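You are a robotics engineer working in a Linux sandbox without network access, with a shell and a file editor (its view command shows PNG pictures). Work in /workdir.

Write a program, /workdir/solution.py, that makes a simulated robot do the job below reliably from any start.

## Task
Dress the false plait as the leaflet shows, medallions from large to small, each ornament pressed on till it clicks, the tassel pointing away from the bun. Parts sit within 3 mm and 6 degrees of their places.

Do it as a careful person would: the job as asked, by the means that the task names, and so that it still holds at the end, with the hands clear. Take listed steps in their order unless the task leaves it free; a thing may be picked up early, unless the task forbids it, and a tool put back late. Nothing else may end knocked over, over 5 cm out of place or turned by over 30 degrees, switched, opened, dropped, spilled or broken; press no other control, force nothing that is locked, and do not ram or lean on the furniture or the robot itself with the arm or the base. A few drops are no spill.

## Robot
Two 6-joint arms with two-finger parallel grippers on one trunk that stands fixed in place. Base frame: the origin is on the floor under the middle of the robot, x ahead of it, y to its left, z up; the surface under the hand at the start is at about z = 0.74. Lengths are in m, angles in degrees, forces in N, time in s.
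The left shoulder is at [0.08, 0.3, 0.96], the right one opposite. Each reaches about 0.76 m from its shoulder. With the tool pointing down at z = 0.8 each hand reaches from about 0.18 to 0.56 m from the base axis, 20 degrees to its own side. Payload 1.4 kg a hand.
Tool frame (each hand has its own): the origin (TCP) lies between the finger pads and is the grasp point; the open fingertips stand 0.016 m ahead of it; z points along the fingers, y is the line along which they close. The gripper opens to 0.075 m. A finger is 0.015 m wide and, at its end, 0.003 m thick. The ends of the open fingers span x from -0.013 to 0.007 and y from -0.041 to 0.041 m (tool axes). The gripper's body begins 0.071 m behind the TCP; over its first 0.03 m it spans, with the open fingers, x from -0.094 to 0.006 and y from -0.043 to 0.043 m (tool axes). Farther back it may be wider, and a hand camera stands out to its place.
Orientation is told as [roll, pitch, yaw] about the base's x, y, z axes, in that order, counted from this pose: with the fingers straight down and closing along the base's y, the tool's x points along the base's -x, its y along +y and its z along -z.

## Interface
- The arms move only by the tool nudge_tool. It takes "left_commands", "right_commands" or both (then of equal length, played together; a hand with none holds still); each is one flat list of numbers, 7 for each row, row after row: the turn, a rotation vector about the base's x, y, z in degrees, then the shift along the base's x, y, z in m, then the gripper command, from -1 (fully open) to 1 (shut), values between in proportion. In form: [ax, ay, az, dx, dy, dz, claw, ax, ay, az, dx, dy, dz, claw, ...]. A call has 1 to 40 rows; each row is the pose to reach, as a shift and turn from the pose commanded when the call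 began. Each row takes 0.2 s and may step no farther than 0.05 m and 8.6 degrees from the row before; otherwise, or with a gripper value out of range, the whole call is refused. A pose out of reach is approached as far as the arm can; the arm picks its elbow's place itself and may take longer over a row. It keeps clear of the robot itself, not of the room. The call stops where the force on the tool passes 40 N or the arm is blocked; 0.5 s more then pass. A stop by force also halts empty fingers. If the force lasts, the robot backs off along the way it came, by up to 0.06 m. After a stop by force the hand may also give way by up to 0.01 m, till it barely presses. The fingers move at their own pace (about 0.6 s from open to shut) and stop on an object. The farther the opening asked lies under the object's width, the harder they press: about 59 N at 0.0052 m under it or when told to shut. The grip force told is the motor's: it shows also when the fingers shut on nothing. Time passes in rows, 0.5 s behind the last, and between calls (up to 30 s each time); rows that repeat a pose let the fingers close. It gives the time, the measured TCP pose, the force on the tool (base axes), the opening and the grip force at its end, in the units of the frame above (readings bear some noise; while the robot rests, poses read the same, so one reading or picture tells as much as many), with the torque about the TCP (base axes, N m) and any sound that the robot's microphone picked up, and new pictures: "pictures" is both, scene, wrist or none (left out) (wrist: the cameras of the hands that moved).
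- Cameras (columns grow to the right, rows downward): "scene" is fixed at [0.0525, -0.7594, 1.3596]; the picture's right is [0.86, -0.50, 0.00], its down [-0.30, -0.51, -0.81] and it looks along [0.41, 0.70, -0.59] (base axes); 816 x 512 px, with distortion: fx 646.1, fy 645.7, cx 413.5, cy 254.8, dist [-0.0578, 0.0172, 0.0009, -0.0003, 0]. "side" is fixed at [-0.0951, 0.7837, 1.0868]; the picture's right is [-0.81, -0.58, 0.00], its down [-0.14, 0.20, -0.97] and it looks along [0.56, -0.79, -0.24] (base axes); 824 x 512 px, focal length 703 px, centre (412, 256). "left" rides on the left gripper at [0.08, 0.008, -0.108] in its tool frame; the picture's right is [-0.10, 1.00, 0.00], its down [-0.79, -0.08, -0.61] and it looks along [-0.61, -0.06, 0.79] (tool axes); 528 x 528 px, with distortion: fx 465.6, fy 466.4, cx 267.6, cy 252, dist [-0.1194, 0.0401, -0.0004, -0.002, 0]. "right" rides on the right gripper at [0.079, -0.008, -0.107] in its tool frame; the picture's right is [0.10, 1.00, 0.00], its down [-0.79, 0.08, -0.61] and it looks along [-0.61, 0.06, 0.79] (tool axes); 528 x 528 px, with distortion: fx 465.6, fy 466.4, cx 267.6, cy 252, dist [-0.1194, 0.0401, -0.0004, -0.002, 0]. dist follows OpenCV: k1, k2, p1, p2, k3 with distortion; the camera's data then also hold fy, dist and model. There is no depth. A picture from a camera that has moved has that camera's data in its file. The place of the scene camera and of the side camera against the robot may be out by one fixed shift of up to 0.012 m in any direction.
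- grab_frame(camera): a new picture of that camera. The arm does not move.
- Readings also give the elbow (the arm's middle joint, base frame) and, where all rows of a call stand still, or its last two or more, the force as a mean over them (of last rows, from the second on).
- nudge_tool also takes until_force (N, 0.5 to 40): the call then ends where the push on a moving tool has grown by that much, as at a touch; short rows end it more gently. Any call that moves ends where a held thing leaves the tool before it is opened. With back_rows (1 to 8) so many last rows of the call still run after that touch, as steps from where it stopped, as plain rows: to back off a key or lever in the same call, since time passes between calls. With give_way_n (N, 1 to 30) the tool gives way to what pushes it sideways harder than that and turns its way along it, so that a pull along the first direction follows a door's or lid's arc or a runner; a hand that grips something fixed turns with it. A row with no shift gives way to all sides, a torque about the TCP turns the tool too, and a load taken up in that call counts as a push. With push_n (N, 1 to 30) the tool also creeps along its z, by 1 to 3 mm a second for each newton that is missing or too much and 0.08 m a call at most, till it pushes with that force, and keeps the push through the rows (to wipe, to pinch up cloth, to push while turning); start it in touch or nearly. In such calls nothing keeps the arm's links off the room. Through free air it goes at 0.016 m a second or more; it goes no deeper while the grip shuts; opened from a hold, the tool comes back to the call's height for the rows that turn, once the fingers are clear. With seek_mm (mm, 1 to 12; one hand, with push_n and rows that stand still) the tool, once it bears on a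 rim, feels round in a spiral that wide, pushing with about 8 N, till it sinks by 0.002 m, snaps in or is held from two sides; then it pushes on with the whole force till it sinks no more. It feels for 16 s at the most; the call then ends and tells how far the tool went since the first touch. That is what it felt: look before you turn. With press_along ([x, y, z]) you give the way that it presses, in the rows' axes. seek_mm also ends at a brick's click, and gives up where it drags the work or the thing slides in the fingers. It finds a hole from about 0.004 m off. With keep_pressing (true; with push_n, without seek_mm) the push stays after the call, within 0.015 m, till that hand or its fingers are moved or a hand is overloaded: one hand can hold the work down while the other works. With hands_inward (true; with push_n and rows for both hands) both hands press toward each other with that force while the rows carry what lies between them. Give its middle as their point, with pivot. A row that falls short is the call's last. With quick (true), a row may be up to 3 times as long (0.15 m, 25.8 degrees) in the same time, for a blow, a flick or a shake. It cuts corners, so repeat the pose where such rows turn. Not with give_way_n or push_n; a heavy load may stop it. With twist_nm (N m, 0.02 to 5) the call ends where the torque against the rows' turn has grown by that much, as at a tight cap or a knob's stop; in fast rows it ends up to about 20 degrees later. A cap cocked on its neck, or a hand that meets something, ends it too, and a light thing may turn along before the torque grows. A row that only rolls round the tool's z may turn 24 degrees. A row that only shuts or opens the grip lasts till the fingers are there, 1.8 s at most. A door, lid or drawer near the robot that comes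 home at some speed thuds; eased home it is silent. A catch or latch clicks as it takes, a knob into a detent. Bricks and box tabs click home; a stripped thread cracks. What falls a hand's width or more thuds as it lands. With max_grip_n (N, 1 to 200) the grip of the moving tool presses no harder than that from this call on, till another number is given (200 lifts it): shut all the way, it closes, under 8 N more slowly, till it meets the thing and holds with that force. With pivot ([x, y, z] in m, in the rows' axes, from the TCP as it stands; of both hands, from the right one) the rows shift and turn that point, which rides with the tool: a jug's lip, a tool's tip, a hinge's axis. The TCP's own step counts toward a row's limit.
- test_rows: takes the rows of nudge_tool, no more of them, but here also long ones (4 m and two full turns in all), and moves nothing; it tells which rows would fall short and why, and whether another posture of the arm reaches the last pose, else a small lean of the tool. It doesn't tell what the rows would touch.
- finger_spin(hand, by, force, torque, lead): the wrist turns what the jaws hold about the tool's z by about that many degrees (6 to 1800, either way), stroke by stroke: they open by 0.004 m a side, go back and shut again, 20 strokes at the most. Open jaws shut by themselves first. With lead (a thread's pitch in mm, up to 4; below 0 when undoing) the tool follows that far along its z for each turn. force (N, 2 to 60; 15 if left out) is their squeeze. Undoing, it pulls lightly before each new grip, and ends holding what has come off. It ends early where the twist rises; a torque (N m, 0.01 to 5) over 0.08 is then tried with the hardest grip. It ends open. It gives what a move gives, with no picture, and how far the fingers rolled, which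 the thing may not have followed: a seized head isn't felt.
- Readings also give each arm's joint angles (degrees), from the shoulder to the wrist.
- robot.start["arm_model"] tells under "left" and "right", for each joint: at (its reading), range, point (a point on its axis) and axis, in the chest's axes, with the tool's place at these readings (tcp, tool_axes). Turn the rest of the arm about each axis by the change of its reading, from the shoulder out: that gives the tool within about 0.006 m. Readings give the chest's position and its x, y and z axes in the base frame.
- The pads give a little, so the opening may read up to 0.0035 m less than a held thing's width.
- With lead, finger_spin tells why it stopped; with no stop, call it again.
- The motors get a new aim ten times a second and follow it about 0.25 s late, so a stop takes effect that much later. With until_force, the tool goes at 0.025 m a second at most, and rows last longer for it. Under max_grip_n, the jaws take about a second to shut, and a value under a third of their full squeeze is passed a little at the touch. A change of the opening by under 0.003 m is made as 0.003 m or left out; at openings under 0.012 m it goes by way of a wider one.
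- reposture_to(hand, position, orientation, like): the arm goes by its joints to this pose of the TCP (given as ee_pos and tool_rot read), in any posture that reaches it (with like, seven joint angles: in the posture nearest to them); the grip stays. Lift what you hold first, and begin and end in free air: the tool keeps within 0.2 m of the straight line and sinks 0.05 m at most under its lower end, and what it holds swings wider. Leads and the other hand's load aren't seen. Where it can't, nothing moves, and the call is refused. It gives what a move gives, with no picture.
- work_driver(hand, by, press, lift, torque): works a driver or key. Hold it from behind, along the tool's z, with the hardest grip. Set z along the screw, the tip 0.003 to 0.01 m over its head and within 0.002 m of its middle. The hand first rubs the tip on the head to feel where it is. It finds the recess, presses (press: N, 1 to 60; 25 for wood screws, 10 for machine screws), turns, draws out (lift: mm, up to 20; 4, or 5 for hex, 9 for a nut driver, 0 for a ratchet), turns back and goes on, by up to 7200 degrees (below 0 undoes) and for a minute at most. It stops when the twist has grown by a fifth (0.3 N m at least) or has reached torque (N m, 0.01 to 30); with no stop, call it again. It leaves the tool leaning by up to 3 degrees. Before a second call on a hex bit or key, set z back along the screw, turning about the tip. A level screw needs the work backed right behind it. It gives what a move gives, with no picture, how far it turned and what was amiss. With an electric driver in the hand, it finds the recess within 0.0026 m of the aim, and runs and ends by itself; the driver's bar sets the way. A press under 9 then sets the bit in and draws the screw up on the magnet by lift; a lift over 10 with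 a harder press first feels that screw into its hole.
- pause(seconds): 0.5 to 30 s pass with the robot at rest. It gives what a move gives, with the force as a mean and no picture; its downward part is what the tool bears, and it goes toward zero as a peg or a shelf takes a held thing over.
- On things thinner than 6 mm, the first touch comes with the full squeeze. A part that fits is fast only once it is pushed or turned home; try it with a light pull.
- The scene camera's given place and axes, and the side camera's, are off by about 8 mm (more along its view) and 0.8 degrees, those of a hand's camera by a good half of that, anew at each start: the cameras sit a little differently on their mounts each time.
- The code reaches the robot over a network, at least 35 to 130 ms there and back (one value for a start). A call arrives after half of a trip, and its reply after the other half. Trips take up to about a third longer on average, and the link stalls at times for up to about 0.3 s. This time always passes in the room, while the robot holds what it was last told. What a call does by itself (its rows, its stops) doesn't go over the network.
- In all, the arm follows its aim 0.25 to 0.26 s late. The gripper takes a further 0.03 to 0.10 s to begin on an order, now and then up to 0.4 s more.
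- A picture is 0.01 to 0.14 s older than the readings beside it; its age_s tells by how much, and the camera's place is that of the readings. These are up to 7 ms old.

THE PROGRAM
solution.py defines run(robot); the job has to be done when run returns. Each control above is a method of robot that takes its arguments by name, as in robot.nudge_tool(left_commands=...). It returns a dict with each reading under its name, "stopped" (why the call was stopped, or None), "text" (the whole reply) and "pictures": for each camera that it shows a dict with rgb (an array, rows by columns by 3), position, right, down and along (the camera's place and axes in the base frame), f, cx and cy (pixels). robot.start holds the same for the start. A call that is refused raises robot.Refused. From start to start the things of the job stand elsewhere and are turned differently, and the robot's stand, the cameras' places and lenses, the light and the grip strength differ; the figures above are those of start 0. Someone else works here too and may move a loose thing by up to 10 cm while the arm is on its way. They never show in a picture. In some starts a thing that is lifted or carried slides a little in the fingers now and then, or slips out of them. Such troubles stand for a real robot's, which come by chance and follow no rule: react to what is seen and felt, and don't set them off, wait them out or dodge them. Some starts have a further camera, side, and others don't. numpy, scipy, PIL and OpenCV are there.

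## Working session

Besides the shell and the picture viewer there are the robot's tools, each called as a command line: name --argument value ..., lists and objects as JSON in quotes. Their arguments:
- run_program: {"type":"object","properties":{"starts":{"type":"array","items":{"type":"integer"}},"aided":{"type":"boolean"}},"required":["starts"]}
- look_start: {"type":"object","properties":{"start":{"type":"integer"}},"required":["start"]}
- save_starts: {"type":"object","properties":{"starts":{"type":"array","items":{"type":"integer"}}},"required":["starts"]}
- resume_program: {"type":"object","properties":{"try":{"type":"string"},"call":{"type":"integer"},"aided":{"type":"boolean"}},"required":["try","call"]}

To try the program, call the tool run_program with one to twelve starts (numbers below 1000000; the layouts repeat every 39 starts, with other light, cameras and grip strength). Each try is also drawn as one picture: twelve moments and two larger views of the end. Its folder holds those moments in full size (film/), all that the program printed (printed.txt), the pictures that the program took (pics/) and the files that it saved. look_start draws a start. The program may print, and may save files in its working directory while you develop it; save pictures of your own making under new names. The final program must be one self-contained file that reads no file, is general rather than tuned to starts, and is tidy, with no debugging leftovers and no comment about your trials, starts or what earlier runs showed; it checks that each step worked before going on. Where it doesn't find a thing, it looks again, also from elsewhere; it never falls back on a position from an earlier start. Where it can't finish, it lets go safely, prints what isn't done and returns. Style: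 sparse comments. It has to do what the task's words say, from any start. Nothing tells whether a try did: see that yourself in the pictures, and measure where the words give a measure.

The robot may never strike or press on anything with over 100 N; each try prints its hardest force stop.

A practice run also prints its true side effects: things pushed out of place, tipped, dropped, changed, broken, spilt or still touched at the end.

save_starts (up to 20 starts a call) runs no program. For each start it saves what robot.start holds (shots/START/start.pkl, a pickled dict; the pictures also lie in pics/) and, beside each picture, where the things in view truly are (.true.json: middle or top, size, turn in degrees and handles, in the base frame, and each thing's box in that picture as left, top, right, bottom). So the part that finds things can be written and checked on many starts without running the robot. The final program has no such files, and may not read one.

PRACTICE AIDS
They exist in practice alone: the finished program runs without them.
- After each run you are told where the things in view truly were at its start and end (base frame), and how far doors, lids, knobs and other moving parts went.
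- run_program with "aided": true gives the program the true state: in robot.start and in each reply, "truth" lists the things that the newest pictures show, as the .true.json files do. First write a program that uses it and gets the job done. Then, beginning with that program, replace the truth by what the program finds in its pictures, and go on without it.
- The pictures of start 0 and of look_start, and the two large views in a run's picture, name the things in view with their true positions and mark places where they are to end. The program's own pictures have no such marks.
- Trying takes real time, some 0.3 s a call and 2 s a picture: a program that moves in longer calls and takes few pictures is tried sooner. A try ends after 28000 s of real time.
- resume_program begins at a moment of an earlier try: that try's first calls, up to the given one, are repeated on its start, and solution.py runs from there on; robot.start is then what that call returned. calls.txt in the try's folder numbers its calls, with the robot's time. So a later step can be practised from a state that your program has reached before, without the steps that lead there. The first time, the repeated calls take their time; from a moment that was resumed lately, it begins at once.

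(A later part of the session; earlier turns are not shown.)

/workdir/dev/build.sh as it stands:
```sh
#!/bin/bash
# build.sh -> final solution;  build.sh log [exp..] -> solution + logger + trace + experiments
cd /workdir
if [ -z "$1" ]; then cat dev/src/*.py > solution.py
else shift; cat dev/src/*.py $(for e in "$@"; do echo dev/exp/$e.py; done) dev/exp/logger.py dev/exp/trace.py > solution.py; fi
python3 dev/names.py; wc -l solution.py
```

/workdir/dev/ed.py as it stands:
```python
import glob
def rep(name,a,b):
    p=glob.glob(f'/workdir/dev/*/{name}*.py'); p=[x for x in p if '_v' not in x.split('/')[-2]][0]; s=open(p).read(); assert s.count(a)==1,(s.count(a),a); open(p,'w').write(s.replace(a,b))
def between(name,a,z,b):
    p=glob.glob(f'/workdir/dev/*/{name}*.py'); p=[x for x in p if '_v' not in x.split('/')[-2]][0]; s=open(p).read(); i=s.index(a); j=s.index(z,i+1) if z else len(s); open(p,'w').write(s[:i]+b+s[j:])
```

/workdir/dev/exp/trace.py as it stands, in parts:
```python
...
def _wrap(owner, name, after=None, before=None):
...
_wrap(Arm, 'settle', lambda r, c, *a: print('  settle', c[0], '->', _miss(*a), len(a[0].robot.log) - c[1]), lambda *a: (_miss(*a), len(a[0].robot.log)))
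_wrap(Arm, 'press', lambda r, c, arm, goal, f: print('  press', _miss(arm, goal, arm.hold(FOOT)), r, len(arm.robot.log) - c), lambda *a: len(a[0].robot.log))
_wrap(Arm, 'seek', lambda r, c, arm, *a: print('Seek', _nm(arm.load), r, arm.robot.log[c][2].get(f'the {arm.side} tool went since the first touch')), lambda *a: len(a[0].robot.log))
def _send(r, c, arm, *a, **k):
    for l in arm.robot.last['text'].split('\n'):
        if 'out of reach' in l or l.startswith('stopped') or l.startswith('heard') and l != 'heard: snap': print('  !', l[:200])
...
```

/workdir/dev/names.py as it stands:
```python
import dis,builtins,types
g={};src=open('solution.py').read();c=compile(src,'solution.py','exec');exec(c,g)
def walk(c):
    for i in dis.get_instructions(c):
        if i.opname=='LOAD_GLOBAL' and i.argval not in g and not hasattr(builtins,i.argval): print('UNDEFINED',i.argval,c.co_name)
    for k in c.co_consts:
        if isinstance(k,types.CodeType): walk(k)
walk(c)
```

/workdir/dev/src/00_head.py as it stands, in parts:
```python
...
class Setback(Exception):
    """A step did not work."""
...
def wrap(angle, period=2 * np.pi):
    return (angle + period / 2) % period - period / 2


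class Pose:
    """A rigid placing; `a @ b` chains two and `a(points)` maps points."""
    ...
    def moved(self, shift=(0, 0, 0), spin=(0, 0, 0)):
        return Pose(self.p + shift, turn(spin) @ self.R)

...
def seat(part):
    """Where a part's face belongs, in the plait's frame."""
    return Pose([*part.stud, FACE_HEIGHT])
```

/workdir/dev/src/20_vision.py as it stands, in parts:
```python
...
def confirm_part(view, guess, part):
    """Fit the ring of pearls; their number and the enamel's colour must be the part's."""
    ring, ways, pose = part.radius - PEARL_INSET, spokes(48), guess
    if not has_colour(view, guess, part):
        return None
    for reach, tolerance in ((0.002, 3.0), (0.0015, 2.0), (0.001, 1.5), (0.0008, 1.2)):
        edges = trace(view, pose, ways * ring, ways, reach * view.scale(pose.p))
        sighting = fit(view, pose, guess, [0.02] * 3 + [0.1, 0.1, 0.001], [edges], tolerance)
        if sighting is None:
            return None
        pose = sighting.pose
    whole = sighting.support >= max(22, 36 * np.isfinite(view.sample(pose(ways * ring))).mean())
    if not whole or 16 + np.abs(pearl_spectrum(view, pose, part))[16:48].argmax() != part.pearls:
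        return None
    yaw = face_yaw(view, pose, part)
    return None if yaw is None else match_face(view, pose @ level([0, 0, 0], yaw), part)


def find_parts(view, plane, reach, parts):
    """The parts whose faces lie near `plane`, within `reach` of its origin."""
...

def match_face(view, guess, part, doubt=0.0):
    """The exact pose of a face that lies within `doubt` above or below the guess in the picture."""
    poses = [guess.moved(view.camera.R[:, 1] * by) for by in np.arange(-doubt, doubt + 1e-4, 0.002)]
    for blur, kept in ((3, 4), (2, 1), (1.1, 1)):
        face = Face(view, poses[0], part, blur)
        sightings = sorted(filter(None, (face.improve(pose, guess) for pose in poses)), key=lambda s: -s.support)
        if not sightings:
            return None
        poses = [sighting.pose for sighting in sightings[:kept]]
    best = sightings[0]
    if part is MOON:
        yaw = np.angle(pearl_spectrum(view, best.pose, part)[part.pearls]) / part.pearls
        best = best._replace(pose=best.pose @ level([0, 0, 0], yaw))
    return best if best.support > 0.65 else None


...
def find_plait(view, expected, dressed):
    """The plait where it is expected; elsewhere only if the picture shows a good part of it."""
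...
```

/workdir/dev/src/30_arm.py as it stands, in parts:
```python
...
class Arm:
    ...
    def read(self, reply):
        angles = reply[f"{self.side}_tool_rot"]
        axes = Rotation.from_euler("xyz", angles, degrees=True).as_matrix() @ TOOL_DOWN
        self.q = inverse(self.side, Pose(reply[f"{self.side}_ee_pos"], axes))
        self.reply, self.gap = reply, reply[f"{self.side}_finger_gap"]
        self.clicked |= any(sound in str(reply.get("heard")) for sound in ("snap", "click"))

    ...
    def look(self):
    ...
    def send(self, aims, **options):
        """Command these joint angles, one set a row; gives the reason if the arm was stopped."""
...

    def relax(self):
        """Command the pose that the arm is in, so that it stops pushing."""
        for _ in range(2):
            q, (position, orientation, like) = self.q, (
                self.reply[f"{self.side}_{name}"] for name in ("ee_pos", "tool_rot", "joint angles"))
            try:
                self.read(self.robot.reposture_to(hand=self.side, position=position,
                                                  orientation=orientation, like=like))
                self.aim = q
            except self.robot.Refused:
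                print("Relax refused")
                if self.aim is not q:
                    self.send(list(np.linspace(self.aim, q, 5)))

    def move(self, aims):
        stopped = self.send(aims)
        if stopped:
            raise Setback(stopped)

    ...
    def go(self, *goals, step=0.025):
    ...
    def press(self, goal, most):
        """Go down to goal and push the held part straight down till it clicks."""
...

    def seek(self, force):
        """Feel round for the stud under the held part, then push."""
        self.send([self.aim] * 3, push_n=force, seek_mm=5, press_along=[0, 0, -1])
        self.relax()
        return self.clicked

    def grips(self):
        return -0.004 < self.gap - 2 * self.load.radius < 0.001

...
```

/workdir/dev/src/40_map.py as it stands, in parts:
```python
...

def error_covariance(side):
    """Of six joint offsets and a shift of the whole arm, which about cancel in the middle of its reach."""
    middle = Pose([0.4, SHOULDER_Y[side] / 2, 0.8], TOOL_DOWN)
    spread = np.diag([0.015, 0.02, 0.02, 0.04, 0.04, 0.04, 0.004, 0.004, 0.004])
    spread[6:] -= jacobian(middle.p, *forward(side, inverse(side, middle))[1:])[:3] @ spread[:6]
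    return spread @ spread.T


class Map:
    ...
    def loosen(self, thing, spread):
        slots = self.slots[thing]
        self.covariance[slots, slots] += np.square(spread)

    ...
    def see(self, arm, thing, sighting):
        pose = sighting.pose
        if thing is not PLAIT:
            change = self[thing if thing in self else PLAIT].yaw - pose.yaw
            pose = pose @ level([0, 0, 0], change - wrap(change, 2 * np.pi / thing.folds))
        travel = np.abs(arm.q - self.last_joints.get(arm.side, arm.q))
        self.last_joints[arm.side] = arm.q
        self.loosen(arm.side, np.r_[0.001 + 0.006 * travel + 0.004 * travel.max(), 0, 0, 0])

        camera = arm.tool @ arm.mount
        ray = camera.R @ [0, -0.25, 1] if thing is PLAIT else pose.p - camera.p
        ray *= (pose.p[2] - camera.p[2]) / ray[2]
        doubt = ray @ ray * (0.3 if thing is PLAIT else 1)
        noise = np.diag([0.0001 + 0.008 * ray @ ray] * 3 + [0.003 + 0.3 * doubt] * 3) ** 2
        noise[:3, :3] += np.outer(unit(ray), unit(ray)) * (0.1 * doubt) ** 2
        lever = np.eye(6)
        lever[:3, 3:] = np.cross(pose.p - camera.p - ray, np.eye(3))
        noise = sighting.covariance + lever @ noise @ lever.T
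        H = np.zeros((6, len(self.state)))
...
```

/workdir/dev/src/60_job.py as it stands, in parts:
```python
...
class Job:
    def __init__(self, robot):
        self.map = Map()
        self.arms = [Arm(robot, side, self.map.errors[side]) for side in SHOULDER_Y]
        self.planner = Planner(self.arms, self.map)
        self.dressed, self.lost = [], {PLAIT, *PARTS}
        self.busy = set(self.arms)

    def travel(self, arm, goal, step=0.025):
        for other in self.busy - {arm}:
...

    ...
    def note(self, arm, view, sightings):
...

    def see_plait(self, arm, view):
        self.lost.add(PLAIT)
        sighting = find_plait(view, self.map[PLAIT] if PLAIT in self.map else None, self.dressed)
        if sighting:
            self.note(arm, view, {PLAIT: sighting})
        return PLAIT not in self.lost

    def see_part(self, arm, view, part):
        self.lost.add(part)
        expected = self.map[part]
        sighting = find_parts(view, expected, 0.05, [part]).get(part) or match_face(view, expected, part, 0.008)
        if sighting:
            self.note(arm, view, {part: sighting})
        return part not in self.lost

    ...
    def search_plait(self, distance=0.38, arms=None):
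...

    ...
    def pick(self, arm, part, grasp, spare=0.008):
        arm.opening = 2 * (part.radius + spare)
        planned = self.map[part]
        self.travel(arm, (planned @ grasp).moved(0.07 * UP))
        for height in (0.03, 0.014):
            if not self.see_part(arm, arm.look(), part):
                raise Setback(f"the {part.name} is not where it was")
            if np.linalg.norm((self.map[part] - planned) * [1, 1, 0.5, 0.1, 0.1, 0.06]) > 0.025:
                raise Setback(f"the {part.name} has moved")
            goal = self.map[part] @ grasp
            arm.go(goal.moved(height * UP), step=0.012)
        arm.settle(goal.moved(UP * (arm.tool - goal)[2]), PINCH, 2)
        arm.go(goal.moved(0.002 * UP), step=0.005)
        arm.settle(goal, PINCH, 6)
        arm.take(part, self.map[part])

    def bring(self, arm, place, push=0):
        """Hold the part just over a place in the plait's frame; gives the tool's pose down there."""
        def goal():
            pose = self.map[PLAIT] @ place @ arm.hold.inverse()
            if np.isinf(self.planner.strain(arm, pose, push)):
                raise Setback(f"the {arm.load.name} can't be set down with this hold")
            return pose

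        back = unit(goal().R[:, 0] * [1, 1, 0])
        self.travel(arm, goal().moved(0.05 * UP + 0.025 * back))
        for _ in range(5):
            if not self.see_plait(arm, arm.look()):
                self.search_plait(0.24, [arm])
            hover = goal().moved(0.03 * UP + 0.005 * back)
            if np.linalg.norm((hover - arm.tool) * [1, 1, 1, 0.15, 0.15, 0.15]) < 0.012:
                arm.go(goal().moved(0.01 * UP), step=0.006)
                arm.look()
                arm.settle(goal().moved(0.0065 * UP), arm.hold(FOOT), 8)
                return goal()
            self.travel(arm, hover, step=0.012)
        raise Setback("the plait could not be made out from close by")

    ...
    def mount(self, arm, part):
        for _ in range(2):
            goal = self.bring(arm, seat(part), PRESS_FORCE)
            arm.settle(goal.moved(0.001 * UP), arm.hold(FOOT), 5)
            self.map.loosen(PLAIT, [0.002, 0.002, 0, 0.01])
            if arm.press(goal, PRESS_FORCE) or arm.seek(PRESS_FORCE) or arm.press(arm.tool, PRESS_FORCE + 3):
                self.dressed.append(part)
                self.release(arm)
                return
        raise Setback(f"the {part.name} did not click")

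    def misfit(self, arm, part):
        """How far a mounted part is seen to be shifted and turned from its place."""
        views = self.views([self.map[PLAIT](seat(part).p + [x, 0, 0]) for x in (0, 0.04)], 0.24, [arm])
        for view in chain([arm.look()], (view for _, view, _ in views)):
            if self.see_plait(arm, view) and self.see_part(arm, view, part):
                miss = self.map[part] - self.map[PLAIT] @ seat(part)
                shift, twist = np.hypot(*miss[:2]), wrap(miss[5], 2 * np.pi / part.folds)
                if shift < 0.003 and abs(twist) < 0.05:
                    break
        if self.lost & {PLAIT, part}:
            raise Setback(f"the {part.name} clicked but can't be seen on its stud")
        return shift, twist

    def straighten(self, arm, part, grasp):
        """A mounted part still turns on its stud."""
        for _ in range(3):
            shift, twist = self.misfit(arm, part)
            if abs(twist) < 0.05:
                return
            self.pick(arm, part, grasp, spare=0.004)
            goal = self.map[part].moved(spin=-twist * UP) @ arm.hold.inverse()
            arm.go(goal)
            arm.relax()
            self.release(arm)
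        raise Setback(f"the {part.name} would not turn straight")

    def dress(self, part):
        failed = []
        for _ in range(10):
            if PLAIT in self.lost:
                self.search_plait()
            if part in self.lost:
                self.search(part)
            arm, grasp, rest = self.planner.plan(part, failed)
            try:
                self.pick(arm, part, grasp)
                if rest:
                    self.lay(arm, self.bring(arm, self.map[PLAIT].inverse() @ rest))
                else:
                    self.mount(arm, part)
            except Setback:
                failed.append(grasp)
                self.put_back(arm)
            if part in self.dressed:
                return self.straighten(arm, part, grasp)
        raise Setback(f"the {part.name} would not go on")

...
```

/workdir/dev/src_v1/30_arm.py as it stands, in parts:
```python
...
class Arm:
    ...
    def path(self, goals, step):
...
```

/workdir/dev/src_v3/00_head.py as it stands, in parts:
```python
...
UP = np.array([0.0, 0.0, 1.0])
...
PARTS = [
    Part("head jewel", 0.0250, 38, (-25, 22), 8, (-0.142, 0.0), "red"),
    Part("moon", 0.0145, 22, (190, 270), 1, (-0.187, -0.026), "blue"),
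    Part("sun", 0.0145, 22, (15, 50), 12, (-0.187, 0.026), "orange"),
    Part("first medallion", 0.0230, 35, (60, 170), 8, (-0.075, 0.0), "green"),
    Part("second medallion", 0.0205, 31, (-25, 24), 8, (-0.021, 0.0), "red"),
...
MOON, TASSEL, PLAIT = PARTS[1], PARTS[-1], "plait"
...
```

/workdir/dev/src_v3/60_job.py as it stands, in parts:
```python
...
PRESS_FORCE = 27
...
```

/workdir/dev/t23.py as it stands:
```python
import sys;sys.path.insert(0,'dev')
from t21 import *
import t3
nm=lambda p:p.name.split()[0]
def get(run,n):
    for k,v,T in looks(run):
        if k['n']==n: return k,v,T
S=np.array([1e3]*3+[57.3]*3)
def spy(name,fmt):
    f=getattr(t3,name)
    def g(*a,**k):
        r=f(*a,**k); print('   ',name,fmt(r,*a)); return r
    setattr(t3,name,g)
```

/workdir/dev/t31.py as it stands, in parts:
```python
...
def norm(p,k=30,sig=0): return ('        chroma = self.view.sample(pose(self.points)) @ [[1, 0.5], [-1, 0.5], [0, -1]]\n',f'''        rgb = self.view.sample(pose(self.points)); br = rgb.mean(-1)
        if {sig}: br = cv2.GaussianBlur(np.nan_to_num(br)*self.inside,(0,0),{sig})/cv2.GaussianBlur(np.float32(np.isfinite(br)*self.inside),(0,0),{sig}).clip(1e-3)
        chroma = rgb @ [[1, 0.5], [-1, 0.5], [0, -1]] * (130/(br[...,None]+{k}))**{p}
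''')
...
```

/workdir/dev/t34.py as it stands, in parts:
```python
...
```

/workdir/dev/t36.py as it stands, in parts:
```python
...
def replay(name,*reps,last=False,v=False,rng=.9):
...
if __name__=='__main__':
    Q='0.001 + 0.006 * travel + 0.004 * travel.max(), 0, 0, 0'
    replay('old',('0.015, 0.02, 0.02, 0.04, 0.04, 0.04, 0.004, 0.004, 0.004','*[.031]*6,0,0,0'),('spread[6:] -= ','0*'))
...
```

```bash
cd /workdir
cat > dev/t38.py <<'E'
import sys;sys.path.insert(0,'dev')
from t36 import *
Q='0.001 + 0.006 * travel + 0.004 * travel.max(), 0, 0, 0'
for q in ('np.array([.002,.0005,.0005,.001,.001,.001]) + 0.003 * travel + 0.002 * travel.max(), 0, 0, 0','np.array([.002,.0005,.0005,.001,.001,.001]) + 0.003 * travel.max(), *[.0004]*3','np.array([.002,.0005,.0005,.001,.001,.001]) + 0.002 * travel.max(), *[.0003+.001*travel.max()]*3','np.array([.0015,.0003,.0003,.0005,.0005,.0005]) + 0.002 * travel.max(), *[.0005+.001*travel.max()]*3','np.array([.0015,.0005,.0005,.001,.001,.001,.0004,.0004,.0004])*(1+2*travel.max())'):
    replay('q',(Q,q),last=True)
E
python3 dev/t38.py; cat dev/t28.py | head -30
```

```text
q          click med [-0.09  0.13  0.45] sd [0.94 0.66 0.75] mad [0.67 0.68 0.7 ] bring1P:2.86 bring2P:1.50 bring3P:0.87 held:1.63 misfit1P:1.03 pick1:4.17 pick2:2.12 views1P:1.91 views2P:5.82
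q          click med [-0.09  0.14  0.44] sd [0.95 0.67 0.76] mad [0.6  0.67 0.73] bring1P:2.77 bring2P:1.48 bring3P:0.86 held:1.57 misfit1P:1.05 pick1:4.05 pick2:1.93 views1P:1.90 views2P:5.82
q          click med [-0.07  0.14  0.48] sd [0.95 0.67 0.77] mad [0.64 0.67 0.77] bring1P:2.79 bring2P:1.47 bring3P:0.86 held:1.56 misfit1P:1.04 pick1:3.98 pick2:1.93 views1P:1.91 views2P:5.81
q          click med [-0.06  0.13  0.43] sd [0.95 0.66 0.78] mad [0.66 0.68 0.73] bring1P:2.84 bring2P:1.46 bring3P:0.86 held:1.55 misfit1P:1.03 pick1:3.97 pick2:1.90 views1P:1.97 views2P:5.80
q          click med [-0.08  0.12  0.44] sd [0.99 0.66 0.78] mad [0.67 0.67 0.73] bring1P:2.68 bring2P:1.48 bring3P:0.87 held:1.58 misfit1P:1.05 pick1:3.97 pick2:2.00 views1P:1.91 views2P:5.82
import sys;sys.path.insert(0,'dev')
from t23 import *
from multiprocessing import Pool
C=[]
for run,n,pi,rgb,vv,true,guess,by in pickle.load(open('dev/t27.pkl','rb')):
    v=View.__new__(View); v.__dict__=dict(vv); v.camera=P(vv['camera']); v.rgb=rgb.astype(np.float32)
    C.append((run,n,PARTS[pi],v,P(true),P(guess),by))
def one(i):
    run,n,part,v,true,guess,by=C[i]; rng=np.random.default_rng(i)
    g=Pose(guess.p,true.R).moved(rng.normal(0,.001,3),rng.normal(0,1,3)*[.03,.03,.15 if part is MOON else .05])
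    s=t3.match_face(v,g,part,.008)
    if not s: return [np.nan]*6
    ray=unit(true.p-v.camera.p); lat=unit(np.cross(UP,ray)); d=s.pose-true
    return [d[:3]@ray*1e3,d[:3]@lat*1e3,d[:3]@np.cross(ray,lat)*1e3,d[3:]@lat*57.3,wrap(d[5],2*np.pi/part.folds)*57.3,s.support]
def ev(sel=lambda c:True,parts=True):
    I=[i for i,c in enumerate(C) if sel(c)]
    with Pool(2) as p: E=np.array(p.map(one,I))
    for by in('bring','pick','misfit'):
        for part in (PARTS if parts and by=='bring' else [])+[None]:
            e=E[[C[i][6]==by and (part is None or C[i][2] is part) for i in I]]
            if len(e): print(by[:5].ljust(5),(part.name[:6] if part else 'ALL').ljust(6),len(e),'none',np.isnan(e[:,0]).sum(),'mean',np.nanmean(e,0).round(1)[:5],'sd',np.nanstd(e,0).round(1)[:5],'sc %.2f min %.2f'%(np.nanmean(e[:,5]),np.nanmin(e[:,5])))
    bad=[(i,C[i][2].name[:4],C[i][6][0]) for i,e in zip(I,E) if not (np.abs(e[:5])<[7,3,3,6,4]).all()]
    print(len(bad),'bad',bad[:14]); return I,E
if __name__=='__main__': cv2.setNumThreads(1); ev()
```

```bash
cd /workdir/dev; python3 - <<'E'
from ed import *
between('40','        travel = np.abs(arm.q','\n        camera = arm.tool','''        travel = np.abs(arm.q - self.last_joints.get(arm.side, arm.q)).max()
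        self.last_joints[arm.side] = arm.q
        self.loosen(arm.side, ERROR_DRIFT * (1 + 2 * travel))
''')
rep('40','def error_covariance','''ERROR_DRIFT = np.array([2, 0.7, 0.7, 1, 1, 1, 0.5, 0.5, 0.5]) / 1000


def error_covariance''')
rep('20','def match_face(view, guess, part, doubt=0.0):','def match_face(view, guess, part, doubt=0.0, least=0.6):')
rep('20','best.support > 0.65','best.support > least')
rep('20','max(22, 36 * np.isfinite','max(22, 30 * np.isfinite')
between('30','    def seek(self','    def grips','')
between('30','    def relax(self','    def move(','''    def relax(self):
        """Command the pose that the arm is in, so that it stops pushing."""
        for _ in range(2):
            q = self.q
            position, orientation, like = (self.reply[f"{self.side}_{name}"]
                                           for name in ("ee_pos", "tool_rot", "joint angles"))
            try:
                self.read(self.robot.reposture_to(hand=self.side, position=position,
                                                  orientation=orientation, like=like))
                self.aim = q
            except self.robot.Refused:
                if self.aim is not q:
                    self.send(list(np.linspace(self.aim, q, 5)))

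''')
rep('60','''        sighting = find_parts(view, expected, 0.05, [part]).get(part) or match_face(view, expected, part, 0.008)
''','''        sighting = (find_parts(view, expected, 0.05, [part]).get(part)
                    or match_face(view, expected, part, doubt=0.008, least=0.78))
''')
rep('60','''        self.travel(arm, (planned @ grasp).moved(0.07 * UP))''','''        self.travel(arm, (planned @ grasp @ Pose([0, 0, -0.035])).moved(0.035 * UP))''')
rep('60','''            if not self.see_plait(arm, arm.look()):
                self.search_plait(0.24, [arm])
            hover = goal().moved(0.03 * UP + 0.005 * back)
            if np.linalg.norm((hover - arm.tool) * [1, 1, 1, 0.15, 0.15, 0.15]) < 0.012:
                arm.go(goal().moved(0.01 * UP), step=0.006)
                arm.look()
''','''            if not self.see_plait(arm, arm.look()):
                self.search_plait(0.24, [arm])
            hover = goal().moved(0.03 * UP + 0.005 * back)
            if np.linalg.norm((hover - arm.tool) * [1, 1, 1, 0.15, 0.15, 0.15]) < 0.012:
                arm.go(goal().moved(0.01 * UP), step=0.006)
                self.see_plait(arm, arm.look())
''')
between('60','    def see_plait(self','    def see_part','''    def see_plait(self, arm, view):
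        sighting = find_plait(view, self.map[PLAIT] if PLAIT in self.map else None, self.dressed)
        if sighting:
            self.note(arm, view, {PLAIT: sighting})
        return sighting is not None

''')
rep('60','[], {PLAIT, *PARTS}','[], set(PARTS)')
rep('60','''            if PLAIT in self.lost:
                self.search_plait()
''','')
rep('60','if arm.press(goal, PRESS_FORCE) or arm.seek(PRESS_FORCE) or arm.press(arm.tool, PRESS_FORCE + 3):','if arm.press(goal, PRESS_FORCE):')
between('60','    def misfit(self','    def straighten','''    def misfit(self, arm, part):
        """How far a mounted part is seen to be shifted and turned from its place."""
        views = self.views([self.map[PLAIT](seat(part).p + [x, 0, 0]) for x in (0, 0.04)], 0.24, [arm])
        readings = []
        for view in chain([arm.look()], (view for _, view, _ in views)):
            if self.see_plait(arm, view) and self.see_part(arm, view, part):
                miss = self.map[part] - self.map[PLAIT] @ seat(part)
                shift, twist = np.hypot(*miss[:2]), wrap(miss[5], 2 * np.pi / part.folds)
                if shift < 0.003 and abs(twist) < 0.05:
                    return shift, twist
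                readings.append((shift, twist))
        if not readings:
            raise Setback(f"the {part.name} clicked but can't be seen on its stud")
        return np.median(readings, 0)

''')
between('trace',"_wrap(Arm, 'seek'",'def _send','')
rep('trace',"print('  press', _miss","print('  press' if r else 'No click', _miss")
E
./build.sh log
```

```text
1371 solution.py
```

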